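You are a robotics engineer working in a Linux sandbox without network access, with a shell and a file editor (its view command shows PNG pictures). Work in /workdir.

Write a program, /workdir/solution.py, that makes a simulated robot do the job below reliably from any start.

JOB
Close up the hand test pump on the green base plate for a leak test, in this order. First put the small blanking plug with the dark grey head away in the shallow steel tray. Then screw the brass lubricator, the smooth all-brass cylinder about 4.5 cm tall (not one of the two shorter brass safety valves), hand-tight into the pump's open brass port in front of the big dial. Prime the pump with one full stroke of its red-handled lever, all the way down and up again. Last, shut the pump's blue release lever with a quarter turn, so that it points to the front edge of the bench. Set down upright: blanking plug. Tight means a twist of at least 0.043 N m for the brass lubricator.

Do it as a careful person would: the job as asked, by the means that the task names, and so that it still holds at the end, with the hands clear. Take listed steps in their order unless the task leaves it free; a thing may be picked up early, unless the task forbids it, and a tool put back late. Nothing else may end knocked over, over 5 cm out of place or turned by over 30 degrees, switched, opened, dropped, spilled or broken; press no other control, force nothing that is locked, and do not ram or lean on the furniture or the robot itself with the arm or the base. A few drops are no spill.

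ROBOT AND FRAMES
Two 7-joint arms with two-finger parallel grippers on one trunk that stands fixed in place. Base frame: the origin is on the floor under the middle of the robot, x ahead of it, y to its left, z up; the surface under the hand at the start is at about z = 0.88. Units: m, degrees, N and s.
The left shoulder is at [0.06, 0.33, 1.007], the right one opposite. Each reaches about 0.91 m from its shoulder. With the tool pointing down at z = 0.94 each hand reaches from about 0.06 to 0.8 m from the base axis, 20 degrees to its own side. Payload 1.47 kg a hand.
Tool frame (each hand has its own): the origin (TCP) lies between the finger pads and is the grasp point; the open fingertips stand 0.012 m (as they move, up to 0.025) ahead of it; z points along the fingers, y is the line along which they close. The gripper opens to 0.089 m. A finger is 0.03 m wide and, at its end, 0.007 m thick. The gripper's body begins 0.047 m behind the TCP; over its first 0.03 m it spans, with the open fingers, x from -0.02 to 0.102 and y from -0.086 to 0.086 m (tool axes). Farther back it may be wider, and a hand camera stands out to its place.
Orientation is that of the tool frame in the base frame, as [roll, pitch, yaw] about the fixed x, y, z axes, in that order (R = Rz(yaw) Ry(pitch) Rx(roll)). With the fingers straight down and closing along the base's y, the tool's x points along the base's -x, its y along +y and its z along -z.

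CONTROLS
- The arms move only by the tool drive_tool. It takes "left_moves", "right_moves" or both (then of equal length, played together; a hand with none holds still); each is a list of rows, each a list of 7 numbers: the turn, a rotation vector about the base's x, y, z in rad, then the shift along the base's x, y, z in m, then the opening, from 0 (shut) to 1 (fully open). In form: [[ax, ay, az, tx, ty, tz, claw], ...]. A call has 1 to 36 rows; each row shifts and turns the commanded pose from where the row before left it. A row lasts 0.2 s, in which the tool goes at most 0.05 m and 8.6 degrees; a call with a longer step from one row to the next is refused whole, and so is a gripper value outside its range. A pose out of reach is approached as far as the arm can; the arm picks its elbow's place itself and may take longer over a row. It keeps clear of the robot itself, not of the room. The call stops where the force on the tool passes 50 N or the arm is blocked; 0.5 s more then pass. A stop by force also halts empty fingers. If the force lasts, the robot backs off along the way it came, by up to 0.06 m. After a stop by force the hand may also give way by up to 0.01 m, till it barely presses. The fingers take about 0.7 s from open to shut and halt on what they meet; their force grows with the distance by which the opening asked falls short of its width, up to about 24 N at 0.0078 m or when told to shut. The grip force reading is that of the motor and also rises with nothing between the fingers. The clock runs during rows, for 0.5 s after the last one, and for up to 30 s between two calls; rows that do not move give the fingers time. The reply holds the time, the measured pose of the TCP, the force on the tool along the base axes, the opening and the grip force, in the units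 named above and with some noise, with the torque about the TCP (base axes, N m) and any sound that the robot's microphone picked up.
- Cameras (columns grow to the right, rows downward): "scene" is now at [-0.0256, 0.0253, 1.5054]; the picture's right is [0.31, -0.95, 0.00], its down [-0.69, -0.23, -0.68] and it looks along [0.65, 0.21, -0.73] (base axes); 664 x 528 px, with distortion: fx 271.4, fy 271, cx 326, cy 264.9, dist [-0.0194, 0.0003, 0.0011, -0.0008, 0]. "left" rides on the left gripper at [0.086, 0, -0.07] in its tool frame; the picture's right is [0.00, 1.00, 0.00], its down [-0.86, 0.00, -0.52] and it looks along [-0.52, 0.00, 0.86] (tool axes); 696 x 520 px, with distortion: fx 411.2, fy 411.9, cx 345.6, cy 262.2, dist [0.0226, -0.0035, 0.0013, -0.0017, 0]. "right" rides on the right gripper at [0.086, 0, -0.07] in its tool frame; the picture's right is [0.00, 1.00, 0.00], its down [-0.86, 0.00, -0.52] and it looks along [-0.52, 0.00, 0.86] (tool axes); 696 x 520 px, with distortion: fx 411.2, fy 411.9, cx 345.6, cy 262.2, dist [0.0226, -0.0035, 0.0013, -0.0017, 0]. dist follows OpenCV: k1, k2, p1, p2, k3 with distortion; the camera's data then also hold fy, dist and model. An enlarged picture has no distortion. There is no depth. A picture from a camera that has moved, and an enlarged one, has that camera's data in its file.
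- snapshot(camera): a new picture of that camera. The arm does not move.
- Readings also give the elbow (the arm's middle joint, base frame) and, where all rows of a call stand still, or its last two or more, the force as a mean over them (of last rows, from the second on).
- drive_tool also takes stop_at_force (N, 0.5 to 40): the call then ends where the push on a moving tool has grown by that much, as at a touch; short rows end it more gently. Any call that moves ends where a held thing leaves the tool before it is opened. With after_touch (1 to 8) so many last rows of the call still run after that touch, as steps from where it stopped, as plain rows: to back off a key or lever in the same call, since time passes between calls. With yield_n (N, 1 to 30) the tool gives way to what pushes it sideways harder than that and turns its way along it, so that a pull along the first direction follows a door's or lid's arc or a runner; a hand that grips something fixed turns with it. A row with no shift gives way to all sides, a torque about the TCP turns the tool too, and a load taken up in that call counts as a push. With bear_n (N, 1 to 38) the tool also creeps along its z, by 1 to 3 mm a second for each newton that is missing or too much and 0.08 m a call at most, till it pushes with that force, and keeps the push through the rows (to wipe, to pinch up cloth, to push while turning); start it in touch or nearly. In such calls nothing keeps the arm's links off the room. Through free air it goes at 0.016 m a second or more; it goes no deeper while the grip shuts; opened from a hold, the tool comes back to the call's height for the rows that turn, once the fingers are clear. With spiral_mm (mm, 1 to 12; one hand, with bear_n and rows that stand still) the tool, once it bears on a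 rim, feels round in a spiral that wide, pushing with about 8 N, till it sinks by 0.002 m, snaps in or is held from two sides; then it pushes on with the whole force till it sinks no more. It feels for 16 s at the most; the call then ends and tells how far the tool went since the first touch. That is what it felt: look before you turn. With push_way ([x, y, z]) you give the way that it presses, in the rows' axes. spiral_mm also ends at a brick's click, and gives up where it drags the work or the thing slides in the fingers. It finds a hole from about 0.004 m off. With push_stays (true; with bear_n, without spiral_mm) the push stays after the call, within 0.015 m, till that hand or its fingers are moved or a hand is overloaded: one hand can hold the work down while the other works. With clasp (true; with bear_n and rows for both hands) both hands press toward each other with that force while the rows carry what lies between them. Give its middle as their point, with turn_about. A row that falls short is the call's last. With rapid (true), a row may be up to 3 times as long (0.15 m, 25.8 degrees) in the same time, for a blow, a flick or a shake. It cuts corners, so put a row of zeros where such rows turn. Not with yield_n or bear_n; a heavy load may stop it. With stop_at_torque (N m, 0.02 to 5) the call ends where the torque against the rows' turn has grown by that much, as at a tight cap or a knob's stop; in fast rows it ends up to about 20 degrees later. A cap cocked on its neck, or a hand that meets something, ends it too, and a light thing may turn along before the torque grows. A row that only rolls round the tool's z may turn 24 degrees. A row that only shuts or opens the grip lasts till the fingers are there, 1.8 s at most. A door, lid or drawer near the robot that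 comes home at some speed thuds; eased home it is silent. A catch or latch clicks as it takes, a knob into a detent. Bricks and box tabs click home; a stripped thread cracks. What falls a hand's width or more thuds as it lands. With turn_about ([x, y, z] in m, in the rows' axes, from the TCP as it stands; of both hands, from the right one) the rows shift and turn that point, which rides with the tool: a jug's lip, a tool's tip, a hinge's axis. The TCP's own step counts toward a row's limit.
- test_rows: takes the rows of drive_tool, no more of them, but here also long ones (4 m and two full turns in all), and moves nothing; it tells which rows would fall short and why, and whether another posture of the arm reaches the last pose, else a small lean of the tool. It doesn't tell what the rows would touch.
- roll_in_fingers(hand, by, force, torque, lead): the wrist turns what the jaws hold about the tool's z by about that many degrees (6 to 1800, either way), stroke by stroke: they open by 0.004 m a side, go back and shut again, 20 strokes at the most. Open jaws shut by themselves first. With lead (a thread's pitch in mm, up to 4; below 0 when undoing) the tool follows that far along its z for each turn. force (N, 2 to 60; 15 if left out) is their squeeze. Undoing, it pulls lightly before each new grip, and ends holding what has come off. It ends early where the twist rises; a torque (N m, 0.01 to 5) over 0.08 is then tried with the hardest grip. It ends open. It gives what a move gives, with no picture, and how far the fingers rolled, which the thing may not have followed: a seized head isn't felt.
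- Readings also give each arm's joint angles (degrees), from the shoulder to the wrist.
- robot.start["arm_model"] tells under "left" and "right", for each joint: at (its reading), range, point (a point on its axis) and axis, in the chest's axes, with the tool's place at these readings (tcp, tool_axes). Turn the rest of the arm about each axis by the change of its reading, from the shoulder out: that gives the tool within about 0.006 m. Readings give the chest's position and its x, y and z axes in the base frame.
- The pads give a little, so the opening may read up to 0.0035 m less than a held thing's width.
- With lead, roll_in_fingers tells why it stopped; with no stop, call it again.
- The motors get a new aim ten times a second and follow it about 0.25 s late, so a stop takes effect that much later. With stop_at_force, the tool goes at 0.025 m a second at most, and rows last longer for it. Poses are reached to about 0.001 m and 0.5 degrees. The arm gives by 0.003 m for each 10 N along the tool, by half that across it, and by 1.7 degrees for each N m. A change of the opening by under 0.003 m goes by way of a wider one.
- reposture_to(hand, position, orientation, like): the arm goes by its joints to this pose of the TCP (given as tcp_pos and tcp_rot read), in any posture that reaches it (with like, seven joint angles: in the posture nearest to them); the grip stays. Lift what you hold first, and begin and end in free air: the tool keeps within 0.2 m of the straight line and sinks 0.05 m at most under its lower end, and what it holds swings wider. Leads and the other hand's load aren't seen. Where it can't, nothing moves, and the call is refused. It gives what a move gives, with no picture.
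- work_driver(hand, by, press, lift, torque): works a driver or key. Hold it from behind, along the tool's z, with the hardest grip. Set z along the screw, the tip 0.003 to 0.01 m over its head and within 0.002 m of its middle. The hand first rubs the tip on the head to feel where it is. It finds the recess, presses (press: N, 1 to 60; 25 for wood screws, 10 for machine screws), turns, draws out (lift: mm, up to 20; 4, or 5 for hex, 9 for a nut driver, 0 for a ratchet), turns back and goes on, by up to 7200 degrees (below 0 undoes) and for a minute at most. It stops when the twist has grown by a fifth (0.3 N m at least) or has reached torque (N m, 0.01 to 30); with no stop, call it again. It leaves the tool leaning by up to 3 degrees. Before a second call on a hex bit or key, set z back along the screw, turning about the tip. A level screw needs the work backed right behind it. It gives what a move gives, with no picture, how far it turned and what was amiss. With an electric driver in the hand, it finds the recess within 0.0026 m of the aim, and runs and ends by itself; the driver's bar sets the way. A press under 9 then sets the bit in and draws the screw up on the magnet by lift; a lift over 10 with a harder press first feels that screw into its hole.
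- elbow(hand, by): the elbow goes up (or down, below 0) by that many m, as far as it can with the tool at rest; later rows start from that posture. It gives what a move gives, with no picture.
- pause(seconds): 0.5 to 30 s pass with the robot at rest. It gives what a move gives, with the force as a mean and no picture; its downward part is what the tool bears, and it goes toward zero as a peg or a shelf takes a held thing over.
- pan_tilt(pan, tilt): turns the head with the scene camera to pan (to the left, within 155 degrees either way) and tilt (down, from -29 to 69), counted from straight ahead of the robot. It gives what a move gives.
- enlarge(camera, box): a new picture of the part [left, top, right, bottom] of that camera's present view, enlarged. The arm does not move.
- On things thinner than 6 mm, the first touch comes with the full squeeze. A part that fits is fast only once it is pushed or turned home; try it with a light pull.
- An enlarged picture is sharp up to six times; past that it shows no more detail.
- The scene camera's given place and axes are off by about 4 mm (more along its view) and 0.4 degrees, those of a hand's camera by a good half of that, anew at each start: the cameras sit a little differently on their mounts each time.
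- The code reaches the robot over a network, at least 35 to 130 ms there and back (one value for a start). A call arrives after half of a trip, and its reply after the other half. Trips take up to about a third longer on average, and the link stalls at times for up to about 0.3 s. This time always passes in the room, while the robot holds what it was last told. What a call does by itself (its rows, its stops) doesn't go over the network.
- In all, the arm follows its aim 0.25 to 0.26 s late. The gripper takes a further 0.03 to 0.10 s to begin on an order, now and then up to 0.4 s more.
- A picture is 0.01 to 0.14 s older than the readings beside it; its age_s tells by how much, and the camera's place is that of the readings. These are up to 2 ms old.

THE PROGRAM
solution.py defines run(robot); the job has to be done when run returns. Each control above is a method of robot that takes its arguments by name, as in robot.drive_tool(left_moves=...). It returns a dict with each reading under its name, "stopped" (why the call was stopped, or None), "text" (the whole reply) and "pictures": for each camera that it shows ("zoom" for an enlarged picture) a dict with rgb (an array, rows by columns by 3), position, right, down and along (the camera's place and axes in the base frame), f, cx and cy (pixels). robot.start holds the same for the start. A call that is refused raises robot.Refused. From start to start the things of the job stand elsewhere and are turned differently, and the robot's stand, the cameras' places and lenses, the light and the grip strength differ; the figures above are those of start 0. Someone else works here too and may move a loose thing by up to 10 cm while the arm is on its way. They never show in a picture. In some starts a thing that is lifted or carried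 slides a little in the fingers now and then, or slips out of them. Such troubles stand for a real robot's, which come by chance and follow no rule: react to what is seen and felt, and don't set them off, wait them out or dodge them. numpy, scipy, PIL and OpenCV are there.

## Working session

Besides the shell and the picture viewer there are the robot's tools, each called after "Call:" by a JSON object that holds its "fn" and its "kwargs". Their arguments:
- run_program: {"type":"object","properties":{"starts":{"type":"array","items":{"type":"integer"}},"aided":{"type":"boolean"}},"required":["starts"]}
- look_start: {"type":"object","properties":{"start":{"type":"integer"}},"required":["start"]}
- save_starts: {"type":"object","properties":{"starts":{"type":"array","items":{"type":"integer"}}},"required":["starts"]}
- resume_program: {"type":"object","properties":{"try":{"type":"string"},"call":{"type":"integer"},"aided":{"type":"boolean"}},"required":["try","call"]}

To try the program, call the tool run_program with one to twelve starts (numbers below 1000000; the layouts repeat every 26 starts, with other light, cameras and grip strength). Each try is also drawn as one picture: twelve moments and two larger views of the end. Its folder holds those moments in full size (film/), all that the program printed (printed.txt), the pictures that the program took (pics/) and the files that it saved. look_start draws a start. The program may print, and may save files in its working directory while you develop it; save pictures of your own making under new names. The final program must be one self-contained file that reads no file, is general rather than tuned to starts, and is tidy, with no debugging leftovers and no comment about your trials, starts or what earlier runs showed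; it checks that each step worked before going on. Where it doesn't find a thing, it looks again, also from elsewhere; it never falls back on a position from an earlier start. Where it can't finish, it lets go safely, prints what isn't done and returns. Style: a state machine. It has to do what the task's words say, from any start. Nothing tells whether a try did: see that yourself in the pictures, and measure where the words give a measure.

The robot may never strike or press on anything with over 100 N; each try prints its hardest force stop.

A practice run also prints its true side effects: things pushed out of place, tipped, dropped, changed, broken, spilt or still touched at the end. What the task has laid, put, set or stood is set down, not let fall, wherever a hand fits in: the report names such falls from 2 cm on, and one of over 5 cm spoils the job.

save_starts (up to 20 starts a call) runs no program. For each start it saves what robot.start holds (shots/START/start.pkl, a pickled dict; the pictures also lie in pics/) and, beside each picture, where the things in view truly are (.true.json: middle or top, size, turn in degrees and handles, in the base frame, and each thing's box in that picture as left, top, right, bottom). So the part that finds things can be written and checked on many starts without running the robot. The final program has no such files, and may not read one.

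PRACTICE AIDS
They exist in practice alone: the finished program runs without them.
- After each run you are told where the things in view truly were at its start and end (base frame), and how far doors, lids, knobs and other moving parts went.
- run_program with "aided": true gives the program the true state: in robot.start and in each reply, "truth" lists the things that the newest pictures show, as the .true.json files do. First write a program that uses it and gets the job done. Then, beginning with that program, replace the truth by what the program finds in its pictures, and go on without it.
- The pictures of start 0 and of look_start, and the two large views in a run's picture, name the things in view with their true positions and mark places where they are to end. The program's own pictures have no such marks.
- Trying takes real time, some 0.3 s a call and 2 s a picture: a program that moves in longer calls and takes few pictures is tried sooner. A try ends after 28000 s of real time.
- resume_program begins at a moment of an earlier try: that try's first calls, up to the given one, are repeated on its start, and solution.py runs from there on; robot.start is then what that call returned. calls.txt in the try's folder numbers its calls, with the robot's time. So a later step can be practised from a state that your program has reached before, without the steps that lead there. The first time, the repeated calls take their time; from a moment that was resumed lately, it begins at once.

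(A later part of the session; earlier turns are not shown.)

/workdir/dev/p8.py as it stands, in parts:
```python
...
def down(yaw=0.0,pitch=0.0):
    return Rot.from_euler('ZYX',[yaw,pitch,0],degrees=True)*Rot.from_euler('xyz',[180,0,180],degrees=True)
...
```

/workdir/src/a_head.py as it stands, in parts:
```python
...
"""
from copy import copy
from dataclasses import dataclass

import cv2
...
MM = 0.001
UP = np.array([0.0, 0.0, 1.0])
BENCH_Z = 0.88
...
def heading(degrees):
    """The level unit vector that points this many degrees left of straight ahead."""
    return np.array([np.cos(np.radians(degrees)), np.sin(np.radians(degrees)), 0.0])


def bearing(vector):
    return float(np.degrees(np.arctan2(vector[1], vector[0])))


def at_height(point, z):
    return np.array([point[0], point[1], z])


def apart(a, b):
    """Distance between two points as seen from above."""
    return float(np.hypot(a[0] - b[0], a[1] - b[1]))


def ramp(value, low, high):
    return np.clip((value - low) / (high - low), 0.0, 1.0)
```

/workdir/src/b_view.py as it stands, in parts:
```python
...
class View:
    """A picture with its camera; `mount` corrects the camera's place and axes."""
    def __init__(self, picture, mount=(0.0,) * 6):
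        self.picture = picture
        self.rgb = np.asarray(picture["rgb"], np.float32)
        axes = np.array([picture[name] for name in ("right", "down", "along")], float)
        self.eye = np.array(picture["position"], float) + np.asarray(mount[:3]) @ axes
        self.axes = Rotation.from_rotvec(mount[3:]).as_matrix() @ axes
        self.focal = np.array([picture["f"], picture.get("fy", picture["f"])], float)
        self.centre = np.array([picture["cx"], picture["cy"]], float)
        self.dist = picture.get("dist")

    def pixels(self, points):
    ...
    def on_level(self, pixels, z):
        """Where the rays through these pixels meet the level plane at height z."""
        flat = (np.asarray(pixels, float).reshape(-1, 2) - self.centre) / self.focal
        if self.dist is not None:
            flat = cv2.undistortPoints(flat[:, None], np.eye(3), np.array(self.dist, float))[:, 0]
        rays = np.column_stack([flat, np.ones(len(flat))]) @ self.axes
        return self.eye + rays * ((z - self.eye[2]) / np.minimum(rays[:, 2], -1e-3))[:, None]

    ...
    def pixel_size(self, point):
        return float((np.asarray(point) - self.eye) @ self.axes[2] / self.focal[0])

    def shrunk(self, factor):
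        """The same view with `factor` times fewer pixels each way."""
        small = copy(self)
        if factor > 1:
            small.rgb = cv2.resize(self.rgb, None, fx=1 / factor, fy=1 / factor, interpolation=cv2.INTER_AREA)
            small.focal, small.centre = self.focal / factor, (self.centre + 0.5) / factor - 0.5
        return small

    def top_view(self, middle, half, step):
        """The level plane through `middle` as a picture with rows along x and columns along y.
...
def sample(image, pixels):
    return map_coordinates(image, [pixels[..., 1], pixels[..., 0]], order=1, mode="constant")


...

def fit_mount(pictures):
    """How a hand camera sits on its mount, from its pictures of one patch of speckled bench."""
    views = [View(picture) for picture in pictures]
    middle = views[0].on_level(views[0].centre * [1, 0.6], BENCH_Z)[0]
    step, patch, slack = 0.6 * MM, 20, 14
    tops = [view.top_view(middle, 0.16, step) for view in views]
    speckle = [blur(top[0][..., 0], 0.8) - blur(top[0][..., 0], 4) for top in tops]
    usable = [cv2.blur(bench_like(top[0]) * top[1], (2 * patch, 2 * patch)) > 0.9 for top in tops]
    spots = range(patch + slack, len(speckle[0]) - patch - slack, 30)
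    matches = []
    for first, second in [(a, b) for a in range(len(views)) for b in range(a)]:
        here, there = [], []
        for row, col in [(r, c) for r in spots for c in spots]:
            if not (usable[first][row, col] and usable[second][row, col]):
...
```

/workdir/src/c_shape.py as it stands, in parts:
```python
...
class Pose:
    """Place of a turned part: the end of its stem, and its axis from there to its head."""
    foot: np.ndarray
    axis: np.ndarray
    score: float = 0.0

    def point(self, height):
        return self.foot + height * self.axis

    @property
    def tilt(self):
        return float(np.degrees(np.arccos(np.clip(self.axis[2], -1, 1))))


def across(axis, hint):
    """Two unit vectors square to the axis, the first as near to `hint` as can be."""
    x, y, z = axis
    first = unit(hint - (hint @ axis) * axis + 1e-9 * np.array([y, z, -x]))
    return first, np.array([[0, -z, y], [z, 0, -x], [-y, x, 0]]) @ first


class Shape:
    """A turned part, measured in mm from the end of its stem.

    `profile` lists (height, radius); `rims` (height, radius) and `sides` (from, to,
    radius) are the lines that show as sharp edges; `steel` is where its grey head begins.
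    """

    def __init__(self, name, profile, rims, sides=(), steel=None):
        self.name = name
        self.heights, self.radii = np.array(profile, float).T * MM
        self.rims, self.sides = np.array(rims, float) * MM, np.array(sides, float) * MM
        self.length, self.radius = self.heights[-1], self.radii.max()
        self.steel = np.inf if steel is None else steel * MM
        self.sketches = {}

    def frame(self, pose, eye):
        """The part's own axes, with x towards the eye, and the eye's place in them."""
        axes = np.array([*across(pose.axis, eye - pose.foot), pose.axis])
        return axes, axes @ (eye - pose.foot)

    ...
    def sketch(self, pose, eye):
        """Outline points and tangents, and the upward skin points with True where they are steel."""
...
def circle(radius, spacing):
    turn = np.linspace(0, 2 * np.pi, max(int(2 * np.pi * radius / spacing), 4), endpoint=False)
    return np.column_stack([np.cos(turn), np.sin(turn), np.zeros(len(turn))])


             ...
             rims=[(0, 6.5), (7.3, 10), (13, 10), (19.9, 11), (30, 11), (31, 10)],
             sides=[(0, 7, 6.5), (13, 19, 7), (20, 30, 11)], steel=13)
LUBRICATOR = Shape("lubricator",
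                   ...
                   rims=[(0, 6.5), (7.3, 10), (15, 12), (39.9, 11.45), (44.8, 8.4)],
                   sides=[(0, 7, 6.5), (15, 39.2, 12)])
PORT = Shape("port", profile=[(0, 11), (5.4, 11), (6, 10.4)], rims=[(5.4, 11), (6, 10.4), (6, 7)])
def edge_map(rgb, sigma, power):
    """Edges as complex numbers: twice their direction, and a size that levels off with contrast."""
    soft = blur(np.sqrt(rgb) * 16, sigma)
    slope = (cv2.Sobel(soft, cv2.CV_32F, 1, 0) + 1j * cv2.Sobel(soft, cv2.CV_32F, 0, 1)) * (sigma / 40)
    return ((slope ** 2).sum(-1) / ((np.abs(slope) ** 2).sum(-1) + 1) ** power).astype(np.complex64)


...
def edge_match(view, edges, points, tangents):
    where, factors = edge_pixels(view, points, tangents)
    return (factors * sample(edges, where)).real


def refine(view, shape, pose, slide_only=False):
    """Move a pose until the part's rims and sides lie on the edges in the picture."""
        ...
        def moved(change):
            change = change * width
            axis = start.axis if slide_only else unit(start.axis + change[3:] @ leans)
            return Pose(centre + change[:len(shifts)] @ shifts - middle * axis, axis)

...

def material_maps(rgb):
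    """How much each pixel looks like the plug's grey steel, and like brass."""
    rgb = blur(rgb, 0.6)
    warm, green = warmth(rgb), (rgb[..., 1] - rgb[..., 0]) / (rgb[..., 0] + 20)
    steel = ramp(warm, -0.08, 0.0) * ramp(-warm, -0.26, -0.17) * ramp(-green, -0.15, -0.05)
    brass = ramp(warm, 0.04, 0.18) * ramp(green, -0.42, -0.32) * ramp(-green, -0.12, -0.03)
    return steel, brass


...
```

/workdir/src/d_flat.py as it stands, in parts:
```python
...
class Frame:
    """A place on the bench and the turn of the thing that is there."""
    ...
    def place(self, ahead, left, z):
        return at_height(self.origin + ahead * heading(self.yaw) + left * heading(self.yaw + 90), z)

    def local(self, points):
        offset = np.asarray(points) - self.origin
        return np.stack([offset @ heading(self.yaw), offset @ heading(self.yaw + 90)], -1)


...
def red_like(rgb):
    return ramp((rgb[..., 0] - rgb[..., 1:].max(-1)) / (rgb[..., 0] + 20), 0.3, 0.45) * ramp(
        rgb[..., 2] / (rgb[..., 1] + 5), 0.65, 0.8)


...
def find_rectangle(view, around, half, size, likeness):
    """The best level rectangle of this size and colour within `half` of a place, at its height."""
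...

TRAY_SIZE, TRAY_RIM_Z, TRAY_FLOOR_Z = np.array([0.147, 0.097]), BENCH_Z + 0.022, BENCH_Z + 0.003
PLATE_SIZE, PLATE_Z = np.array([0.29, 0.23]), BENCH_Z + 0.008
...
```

View /workdir/view/m2.png

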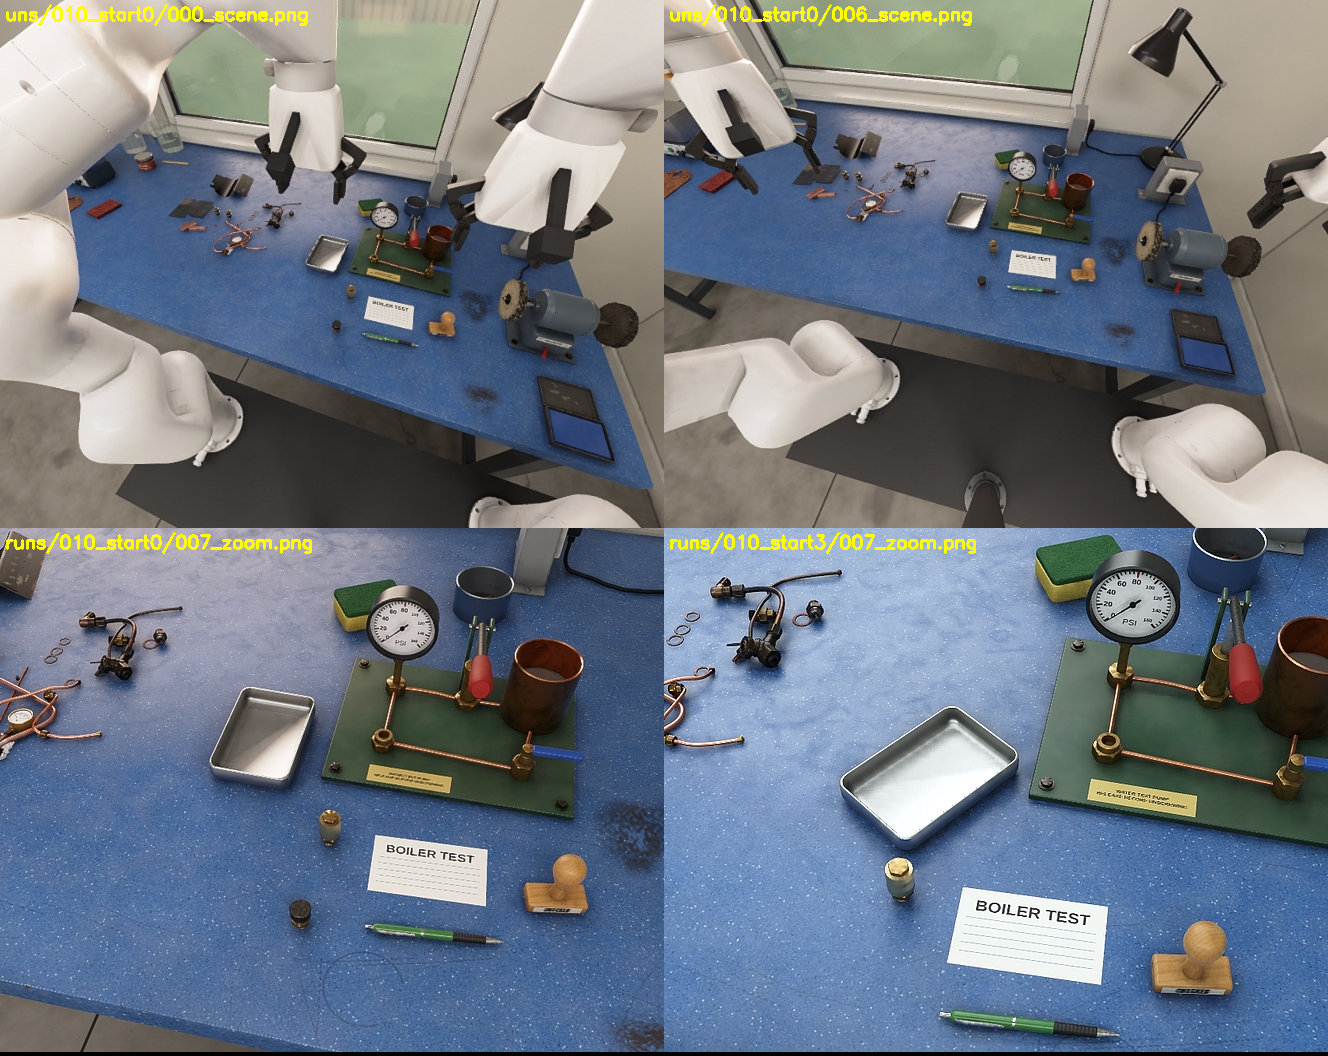

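```bash
cd /workdir && python3 - <<'E'
import re
p='src/a_head.py'; s=open(p).read()
s=s.replace('''from copy import copy
from dataclasses import dataclass
''','''from collections import Counter
from copy import copy
from dataclasses import dataclass
from itertools import chain, cycle, islice, product
''')
s=s.replace('''def ramp(value, low, high):
    return np.clip((value - low) / (high - low), 0.0, 1.0)
''','''def wrapped(degrees, turn=360):
    return (degrees + turn / 2) % turn - turn / 2


def ramp(value, low, high):
    return np.clip((value - low) / (high - low), 0.0, 1.0)


def lattice(*ranges):
    """All points whose coordinates are taken from these ranges, one point a row."""
    return np.stack(np.meshgrid(*ranges, indexing="ij"), -1).reshape(-1, len(ranges))
''')
open(p,'w').write(s)

p='src/b_view.py'; s=open(p).read()
s=s.replace('''def fit_mount(pictures):
    """How a hand camera sits on its mount, from its pictures of one patch of speckled bench."""
    views = [View(picture) for picture in pictures]
    middle = views[0].on_level(views[0].centre * [1, 0.6], BENCH_Z)[0]
''','''def fit_mount(pictures, middle):
    """How a hand camera sits on its mount, from its pictures of the speckled bench round `middle`."""
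    views = [View(picture) for picture in pictures]
''').replace("view.top_view(middle, 0.16, step)","view.top_view(middle, 0.13, step)")
s=s.replace('''        self.picture = picture
''','')
s=s.replace('''    def shrunk(self, factor):''','''    def box(self, point, half):
        """A box of the picture that reaches `half` to either side of a point."""
        size = np.array(self.rgb.shape[1::-1])
        reach = size * min(half / abs(self.pixel_size(point)) / size[0], 0.5)
        middle = np.clip(self.pixels(point), reach, size - reach)
        return [int(edge) for edge in (*(middle - reach), *(middle + reach))]

    def shrunk(self, factor):''')
open(p,'w').write(s)

p='src/c_shape.py'; s=open(p).read()
s=s.replace('''    @property
    def tilt(self):''','''    def moved(self, rotation, shift):
        return Pose(rotation.apply(self.foot) + shift, rotation.apply(self.axis), self.score)

    @property
    def tilt(self):''')
s=s.replace('''    radius) are the lines that show as sharp edges; `steel` is where its grey head begins.
    """

    def __init__(self, name, profile, rims, sides=(), steel=None):
        self.name = name
''','''    radius) are the lines that show as sharp edges; `waist` is where the fingers take it
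    and `steel` is where its grey head begins.
    """

    def __init__(self, name, profile, rims, sides=(), waist=0, steel=np.inf):
        self.name, self.waist, self.steel = name, waist * MM, steel * MM
''').replace('''        self.steel = np.inf if steel is None else steel * MM
''','')
s=s.replace("(20, 30, 11)], steel=13)","(20, 30, 11)], waist=25, steel=13)").replace("(15, 39.2, 12)])","(15, 39.2, 12)], waist=27)")
s=s.replace('''def material_maps(rgb):''','''def search(view, shape, guesses, shifts, slide_only=False):
    """The best of some poses, each tried at all these shifts, refined."""
    edges = edge_map(view.rgb, max(0.5 * MM / view.pixel_size(guesses[0].foot), 0.9), 1.0)
    trials = []
    for guess in guesses:
        points, tangents = shape.sketch(guess, view.eye)[:2]
        scores = edge_match(view, edges, points + shifts[:, None], tangents).mean(1)
        trials.append(Pose(guess.foot + shifts[scores.argmax()], guess.axis, scores.max()))
    return refine(view, shape, max(trials, key=lambda pose: pose.score), slide_only)


def material_maps(rgb):''')
open(p,'w').write(s)

p='src/d_flat.py'; s=open(p).read()
s=s[:s.index('TRAY_SIZE, TRAY_RIM_Z')]+'''TRAY_SIZE, TRAY_FLOOR = np.array([0.147, 0.097]), np.array([0.132, 0.084])
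TRAY_RIM_Z, TRAY_FLOOR_Z = BENCH_Z + 0.022, BENCH_Z + 0.003
PLATE_SIZE, PLATE_Z = np.array([0.29, 0.23]), BENCH_Z + 0.008

# The pump is measured from its open port: ahead, to the left, and height.
PLATE_MIDDLE = (0.05, -0.08, PLATE_Z)
PORT_TOP_Z, PORT_SEAT_Z = BENCH_Z + 0.028, BENCH_Z + 0.021
LEVER_PIVOT, LEVER_RISE, LEVER_TRAVEL = (0.134, -0.095, BENCH_Z + 0.1), 20, 30
RELEASE_PIVOT, RELEASE_BLADE = (-0.01, -0.17, BENCH_Z + 0.054), np.array([0.056, 0.013])


def find_tray(view, around, half):
    return find_rectangle(view, at_height(around, TRAY_RIM_Z), half, TRAY_SIZE, grey_like)


def find_pump(view, around, half):
    """The pump's frame, with its origin at the open port, from the outline of its green plate."""
    plate = find_rectangle(view, at_height(around, PLATE_Z), half, PLATE_SIZE, green_like)
    plate.yaw = wrapped(plate.yaw - 90, 180)
    return Frame(plate.place(-PLATE_MIDDLE[0], -PLATE_MIDDLE[1], PORT_TOP_Z), plate.yaw, plate.score)


def on_lever(pump, angle, out, above=0.0):
    """The point `out` along the pump lever and `above` it, with the lever `angle` degrees down."""
    ahead, left, z = LEVER_PIVOT
    offset = complex(out, above) * np.exp(1j * np.radians(LEVER_RISE - angle))
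    return pump.place(ahead - offset.real, left, z + offset.imag)


def lever_angle(view, pump):
    """How far down the pump lever is, from where its red handle ends; None if it isn't seen."""
    red, angles = red_like(view.rgb), np.arange(-4, LEVER_TRAVEL + 4)

    def redness(angle, low, high):
        return sample(red, view.pixels([on_lever(pump, angle, out) for out in np.linspace(low, high, 12)])).mean()

    fits = [redness(angle, 0.205, 0.231) - redness(angle, 0.231, 0.257) for angle in angles]
    return float(angles[np.argmax(fits)]) if max(fits) > 0.6 else None


def release_angle(view, pump):
    """How far the blue lever is turned to the right from the front; None if it isn't seen."""
    pivot = pump.place(*RELEASE_PIVOT)
    blade = find_rectangle(view, pivot, 0.045, RELEASE_BLADE, blue_like)
    angle = wrapped(blade.yaw - pump.yaw - 45, 180) + 45
    middle = pivot + 0.033 * heading(pump.yaw + 180 + angle)
    return angle if blade.score > 0.2 and apart(blade.origin, middle) < 0.012 else None


'''
open(p,'w').write(s)
E
cat > src/e_room.py <<'E'
# --------------------------------------------------------------------------- room for the hand

FINGERTIP, FINGER_HALF_WIDTH, FULL_GAP = 0.025, 0.015, 0.089


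@dataclass
class Stance:
    """A pose of the tool: fingers down, pitched about their closing line, then turned by `yaw`.

    At yaw 0 the camera is on the robot's side; a pitch below 0 points the fingers away from it.
    """
    position: np.ndarray
    yaw: float = 0.0
    pitch: float = 0.0

    @classmethod
    def bringing(cls, in_tool, place, yaw, pitch=0.0):
        """The stance that brings a point of the tool frame to a place."""
        return cls(place - cls(np.zeros(3), yaw, pitch).rotation.apply(in_tool), yaw, pitch)

    @property
    def rotation(self):
        return Rotation.from_euler("ZY", [self.yaw, self.pitch + 180], degrees=True)

    def shifted(self, shift):
        return Stance(self.position + shift, self.yaw, self.pitch)

    def not_below(self, z):
        return self.shifted(UP * max(z - self.position[2], 0))


def hand_points(gap):
    """Points all over the fingers, the gripper's body and its camera, in the tool frame."""
    boxes = [((-FINGER_HALF_WIDTH, FINGER_HALF_WIDTH), (gap / 2, gap / 2 + 0.007), (0.013, FINGERTIP), 0.008),
             ((-FINGER_HALF_WIDTH, FINGER_HALF_WIDTH), (gap / 2, gap / 2 + 0.017), (-0.047, 0.01), 0.012),
             ((-0.02, 0.02), (0, 0.053 + 0.38 * gap), (-0.11, -0.047), 0.022),
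             ((-0.058, 0.045), (0, 0.045), (-0.22, -0.085), 0.03),
             ((0.02, 0.108), (0, 0.016), (-0.11, -0.065), 0.023)]
    half = np.concatenate([lattice(*(np.linspace(low, high, int(np.ceil((high - low) / spacing)) + 1)
                                     for low, high in spans)) for *spans, spacing in boxes])
    return np.concatenate([half, half * [1, -1, 1]])


def part_points(shape, pose):
    sideways = np.array(across(pose.axis, np.array([1.0, 0.1, 0.0])))
    return np.concatenate([pose.point(height) + radius * circle(1, 0.75)[:, :2] @ sideways
                           for height, radius in zip(shape.heights, shape.radii)])


@dataclass
class Block:
    """Something to keep clear of: a rectangle, grown by `radius`, that is solid up to `top`."""
    frame: Frame
    half_size: tuple
    radius: float
    top: float

    def distance(self, points):
        outside = np.maximum(np.abs(self.frame.local(points)) - self.half_size, 0)
        beside, above = np.hypot(outside[..., 0], outside[..., 1]) - self.radius, points[..., 2] - self.top
        return np.where((beside > 0) & (above > 0), np.hypot(beside, above), np.maximum(beside, above))


def blocks_in(frame, rows):
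    """Blocks from rows of mm: ahead, left, half length, half width, radius, top over the bench."""
    return [Block(Frame(frame.place(ahead, left, 0), frame.yaw), (long, wide), radius, BENCH_Z + top)
            for ahead, left, long, wide, radius, top in np.array(rows) * MM]


def pump_blocks(pump):
    return blocks_in(pump, [(50, -80, 115, 145, 0, 8),  # plate
                            (0, 0, 0, 0, 13, 28),  # port
                            (-5, -85, 0, 85, 4, 23), (47, 0, 47, 0, 4, 23),  # pipes
                            (95, 0, 12, 43, 0, 135), (95, 0, 12, 30, 0, 155),  # dial
                            (-30, -95, 40, 0, 13, 190), (75, -95, 65, 0, 15, 155),  # pump lever
                            (-10, -170, 0, 0, 14, 57), (-10, -200, 0, 30, 7, 54),  # release lever
                            (100, -178, 0, 0, 40, 95)])  # reservoir


def tray_blocks(tray):
    return blocks_in(tray, [(0, 0, 66, 42, 0, 3),
                            (0, 47, 71, 0, 3, 22), (0, -47, 71, 0, 3, 22),
                            (72, 0, 0, 46, 3, 22), (-72, 0, 0, 46, 3, 22)])


def part_block(shape, pose):
    middle = pose.point(shape.length / 2)
    return Block(Frame(middle, bearing(pose.axis)), (np.hypot(*pose.axis[:2]) * shape.length / 2, 0),
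                 shape.radius, part_points(shape, pose)[:, 2].max())


def clearance(points, stances, blocks):
    """The least distance from these points of the tool frame to the blocks, over some stances."""
    placed = np.concatenate([stance.rotation.apply(points) + stance.position for stance in stances])
    return min((block.distance(placed[placed[:, 2] < block.top + 0.03]).min(initial=0.03) for block in blocks),
               default=0.03)


def hold_point(limits):
    """Where between the pads to hold a part so that the fingertips stay off the ground.

    Each limit gives a pitch of the hand and how high the held point then is over the ground.
    """
    points = lattice(np.linspace(-0.012, 0.012, 25), [0.0], np.linspace(0.01, 0.021, 12))
    cost = np.linalg.norm(points - [0, 0, 0.015], axis=1)
    for pitch, height in limits:
        cos, sin, _ = heading(pitch)
        depth = (FINGERTIP - points[:, 2]) * cos + points[:, 0] * sin + FINGER_HALF_WIDTH * abs(sin)
        cost += 10 * np.maximum(depth + 3 * MM - height, 0)
    return points[cost.argmin()]


LOW_PITCH, HIGH_PITCH = -35, 55


@dataclass
class Grasp:
    stance: Stance
    width: float
    rights_it: bool


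def grasps(shape, part, yaws, leans):
    """Ways to take a part, the better kinds first.

    A quarter turn of the hand stands a lying part up, and lays an inverted one down. A lying
    part that leaves no room for that is taken from above, to be moved to where there is room.
    """
    lowest = shape.lowest(part)

    def grasp(yaw, pitch, end=None, by_ends=False, aside=0.0):
        waist = shape.length - 0.021 if part.tilt > 150 else shape.length / 2 if by_ends else shape.waist
        limits = [(pitch, part.point(waist)[2] - lowest)]
        if end is not None:
            limits.append((end, shape.radius if part.tilt > 150 else waist))
        stance = Stance.bringing(hold_point(limits) + [aside, 0, 0], part.point(waist), yaw, pitch)
        return Grasp(stance, shape.length if by_ends else 2 * shape.radius, end is not None and part.tilt <= 150)

    if part.tilt < 10:
        return [[grasp(yaw, lean, lean) for yaw in yaws] for lean in leans]
    if part.tilt > 150:
        return [[grasp(yaw, *turn) for yaw in yaws for turn in ((LOW_PITCH, HIGH_PITCH), (HIGH_PITCH, LOW_PITCH))],
                [grasp(yaw, 0) for yaw in yaws]]
    head, share = bearing(part.axis), min(part.tilt / 90, 1)
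    low, high = LOW_PITCH * share, HIGH_PITCH * share
    return [[grasp(head + 180, low, high), grasp(head, high, low)],
            [grasp(head + turn, 0) for turn in (0, 180)],
            [grasp(head + turn, 0, by_ends=True, aside=aside) for turn in (90, 270) for aside in (0, -0.008, 0.008)]]


E
cat > src/f_arm.py <<'E'
# --------------------------------------------------------------------------- arms

class Setback(Exception):
    """A step did not work and has to be tried again."""


class Slipped(Setback):
    """The part has left the fingers."""


class GiveUp(Exception):
    """The job cannot be finished."""


class Arm:
    """One arm with its gripper and camera. `held` is the shape in the fingers, `hold` its pose there."""

    SIGHT_FROM, SIGHT_ALONG = np.array([0.086, 0.0, -0.07]), np.array([-0.52, 0.0, 0.86])

    def __init__(self, robot, side):
        self.robot, self.side, self.sign = robot, side, 1 if side == "left" else -1
        self.shoulder = np.array([0.06, 0.33 * self.sign, 1.007])
        self.read(robot.start)
        self.aim, self.aim_gap = (self.position, self.rotation), FULL_GAP
        self.first_pose, self.mount = self.aim, np.zeros(6)
        self.held = self.hold = None

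    def read(self, reply):
        self.position = np.array(reply[f"{self.side}_tcp_pos"])
        self.rotation = Rotation.from_euler("xyz", reply[f"{self.side}_tcp_rot"], degrees=True)
        self.gap = reply[f"{self.side}_finger_gap"]
        self.twist = reply[f"{self.side}_torque"][2]
        self.wrist = reply[f"{self.side}_joint angles"][6]

    @property
    def stance(self):
        """The commanded pose, with its yaw counted as the wrist is wound."""
        position, rotation = self.aim
        x, y, z = rotation.as_matrix().T
        near = self.outward(position) + self.sign * (self.wrist + 180)
        return Stance(position, near + wrapped(bearing(y) - 90 - near), float(np.degrees(np.arctan2(x[2], -z[2]))))

    @property
    def part(self):
        """Where the held part is."""
        return self.hold.moved(self.rotation, self.position)

    def outward(self, point):
        return bearing(point - self.shoulder)

    def winding(self, stance):
        """How far the wrist is wound from its stop, where the camera faces the shoulder."""
        return self.sign * (stance.yaw - self.outward(stance.position)) % 360

    def yaws(self, point):
        """Turns of the hand at a place, the easiest first."""
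        return [self.outward(point) + self.sign * winding
                for winding in (45, 25, 65, 90, 115, 140, 165, 190, 215, 240, 270, 300, 330)]

    def reaches(self, stance):
        fingers = stance.rotation.apply(UP)
        flange = stance.position - 0.247 * fingers - self.shoulder
        along = flange @ fingers
        span = np.hypot(along, np.linalg.norm(flange - along * fingers) - 0.076)
        slack = 8 + abs(stance.pitch) / 2
        return span < 0.635 and np.hypot(*flange[:2]) > 0.12 and slack <= self.winding(stance) <= 360 - slack

    def outline(self, gap=None):
        """Points all over the hand and what it holds, in the tool frame."""
        hand = hand_points(self.gap if gap is None else gap)
        return np.concatenate([hand, part_points(self.held, self.hold)]) if self.held else hand

    # ----- moving

    def drive(self, rows, **options):
        reply = self.robot.drive_tool(**{f"{self.side}_moves": np.array(rows, float).tolist()}, **options)
        self.read(reply)
        if reply["stopped"] or "bear_n" in options or any("out of reach" in name for name in reply):
            self.aim = self.position, self.rotation
        if self.held and self.gap < 0.012:
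            raise Slipped(f"the {self.held.name} slipped out of the fingers")
        return reply["stopped"]

    def follow(self, stances, **options):
        """Go through the stances, one a row, and tell why the arm stopped early, if it did."""
        for first in range(0, len(stances), 36):
            rows = []
            for stance in stances[first:first + 36]:
                (position, rotation), self.aim = self.aim, (stance.position, stance.rotation)
                rows.append([*(self.aim[1] * rotation.inv()).as_rotvec(), *(stance.position - position),
                             self.aim_gap / FULL_GAP])
            stopped = self.drive(rows, **options)
            if stopped:
                return stopped
        return None

    def path(self, start, goal, step, bulge=0.0):
        """Stances from start to goal on an arc round the shoulder, bent sideways by `bulge`."""
        ends = np.array([[apart(end.position, self.shoulder), self.outward(end.position), end.position[2],
                          end.yaw, end.pitch] for end in (start, goal)])
        ends[1, 3] = ends[1, 1] + self.sign * self.winding(goal)
        out, swing, rise, yaw, pitch = ends[1] - ends[0]
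        length = np.linalg.norm([out, np.radians(swing) * ends[:, 0].max(), rise]) + 3 * abs(bulge)
        count = int(np.ceil(max(length / step, np.hypot(yaw, pitch) / (5 if self.held else 7.5), 1)))
        aside = bulge * heading(bearing(goal.position - start.position) + 90)
        return [Stance(at_height(self.shoulder + out * heading(swing) + aside * np.sin(np.pi * row / count), z), *turn)
                for row, (out, swing, z, *turn) in enumerate(np.linspace(*ends, count + 1))][1:]

    def go(self, stances, within=0.003):
        """Follow stances through free air, then correct the last until it is reached `within`."""
        goal = stances[-1]
        for _ in range(4):
            stopped = self.follow(stances)
            off = np.linalg.norm(self.position - goal.position)
            if stopped or off > 0.03:
                raise Setback(f"the {self.side} hand did not get to its place")
            position, rotation = self.aim
            askew = (self.rotation * rotation.inv()).as_rotvec()
            if off < within and np.linalg.norm(askew) < 0.006 + 5 * within:
                return
            gain = 1.0 if off > 0.004 else 0.6
            self.aim = position + gain * (self.position - position), Rotation.from_rotvec(gain * askew) * rotation
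            stances = self.path(self.stance, goal, 0.01)

    def move(self, goal, within=0.003):
        self.go(self.path(self.stance, goal, 0.012), within)

    def rise(self, by):
        self.move(self.stance.shifted(UP * by))

    def travel(self, goal, blocks, within=0.003):
        """Up, across and down to the goal. A held part stays low and goes round things if it can."""
        start, points = self.stance, self.outline()
        step, ground = (0.014, BENCH_Z + 0.022) if self.held else (0.04, BENCH_Z + 0.075)
        blocks = blocks + [Block(Frame(self.shoulder, 0), (0, 0), 2.0, ground)]
        for z, bulge in product(np.arange(ground + 0.035, 1.2, 0.008), (0, 0.04, -0.04, 0.08, -0.08)):
            up, over = start.not_below(z), goal.not_below(z)
            if clearance(points, [up, over], blocks) < 0.008:
                continue
            way = self.path(up, over, step, bulge)
            if clearance(points, way, blocks) >= 0.008 and (not bulge or all(map(self.reaches, way))):
                lift = self.path(start, up, step)[:-1] + [up] if z > start.position[2] else []
                return self.go(lift + way + self.path(over, goal, step / 2), within)
        raise Setback(f"there is no clear way for the {self.side} hand")

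    def feel(self, goal, force, step=MM):
        """Move slowly towards the goal, and tell whether the hand met something on the way."""
        return bool(self.follow(self.path(self.stance, goal, step), stop_at_force=force))

    def set_gap(self, *gaps):
        """Ask for these finger gaps, one after the other."""
        self.aim_gap = gaps[-1]
        self.drive([[0] * 6 + [gap / FULL_GAP] for gap in gaps])

    def grip(self, width):
        """Shut gently on something of this width, and tell whether it is in the fingers."""
        self.set_gap(*(width + np.array([7, 3.5, 0, -4]) * MM), 0, 0)
        return abs(self.gap - width) < 0.0045

    def let_go(self):
        self.held = self.hold = None
        self.set_gap(*np.clip(self.gap + np.array([-3, 1, 5, 10, 16]) * MM, 0, FULL_GAP))

    def mean_twist(self):
        readings = []
        for _ in range(4):
            self.set_gap(self.aim_gap)
            readings.append(self.twist)
        return float(np.mean(readings))

    # ----- looking

    def facing(self, place, distance, yaw, pitch=0.0):
        """The stance in which the camera looks at a place from this distance."""
        return Stance.bringing(self.SIGHT_FROM + distance * self.SIGHT_ALONG, place, yaw, pitch)

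    def picture(self):
        return self.robot.snapshot(camera=self.side)["pictures"][self.side]

    def look(self):
        return View(self.picture(), self.mount)

    def zoom(self, place, half):
        """An enlarged view that reaches `half` to either side of a place."""
        position, rotation = self.first_pose
        at_first = position + (rotation * self.rotation.inv()).apply(place - self.position)
        box = View(self.robot.start["pictures"][self.side], self.mount).box(at_first, half)
        return View(self.robot.enlarge(camera=self.side, box=box)["pictures"]["zoom"], self.mount)

    def see_hold(self):
        """Measure how the held part sits in the fingers."""
        part, middle = self.part, self.held.length / 2
        x, y, z = self.rotation.as_matrix().T
        view = self.zoom(part.point(middle), 0.04)
        axes = [Rotation.from_rotvec(y * np.radians(lean)).apply(part.axis) for lean in range(-18, 19, 6)]
        steps = np.arange(-0.012, 0.0121, MM)
        seen = search(view, self.held, [Pose(part.point(middle) - middle * axis, axis) for axis in axes],
                      lattice(steps, steps[10:15], [0.0]) @ np.array([np.cross(y, view.axes[2]), y, z]))
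        if seen.score < 0.3:
            raise Setback(f"the {self.held.name} is not clearly seen in the fingers")
        self.take(self.held, seen)

    def take(self, shape, part):
        """Note that the fingers hold a part that is now at this pose."""
        back = self.rotation.inv()
        self.held, self.hold = shape, part.moved(back, -back.apply(self.position))


E
```

```text
(no output)
```

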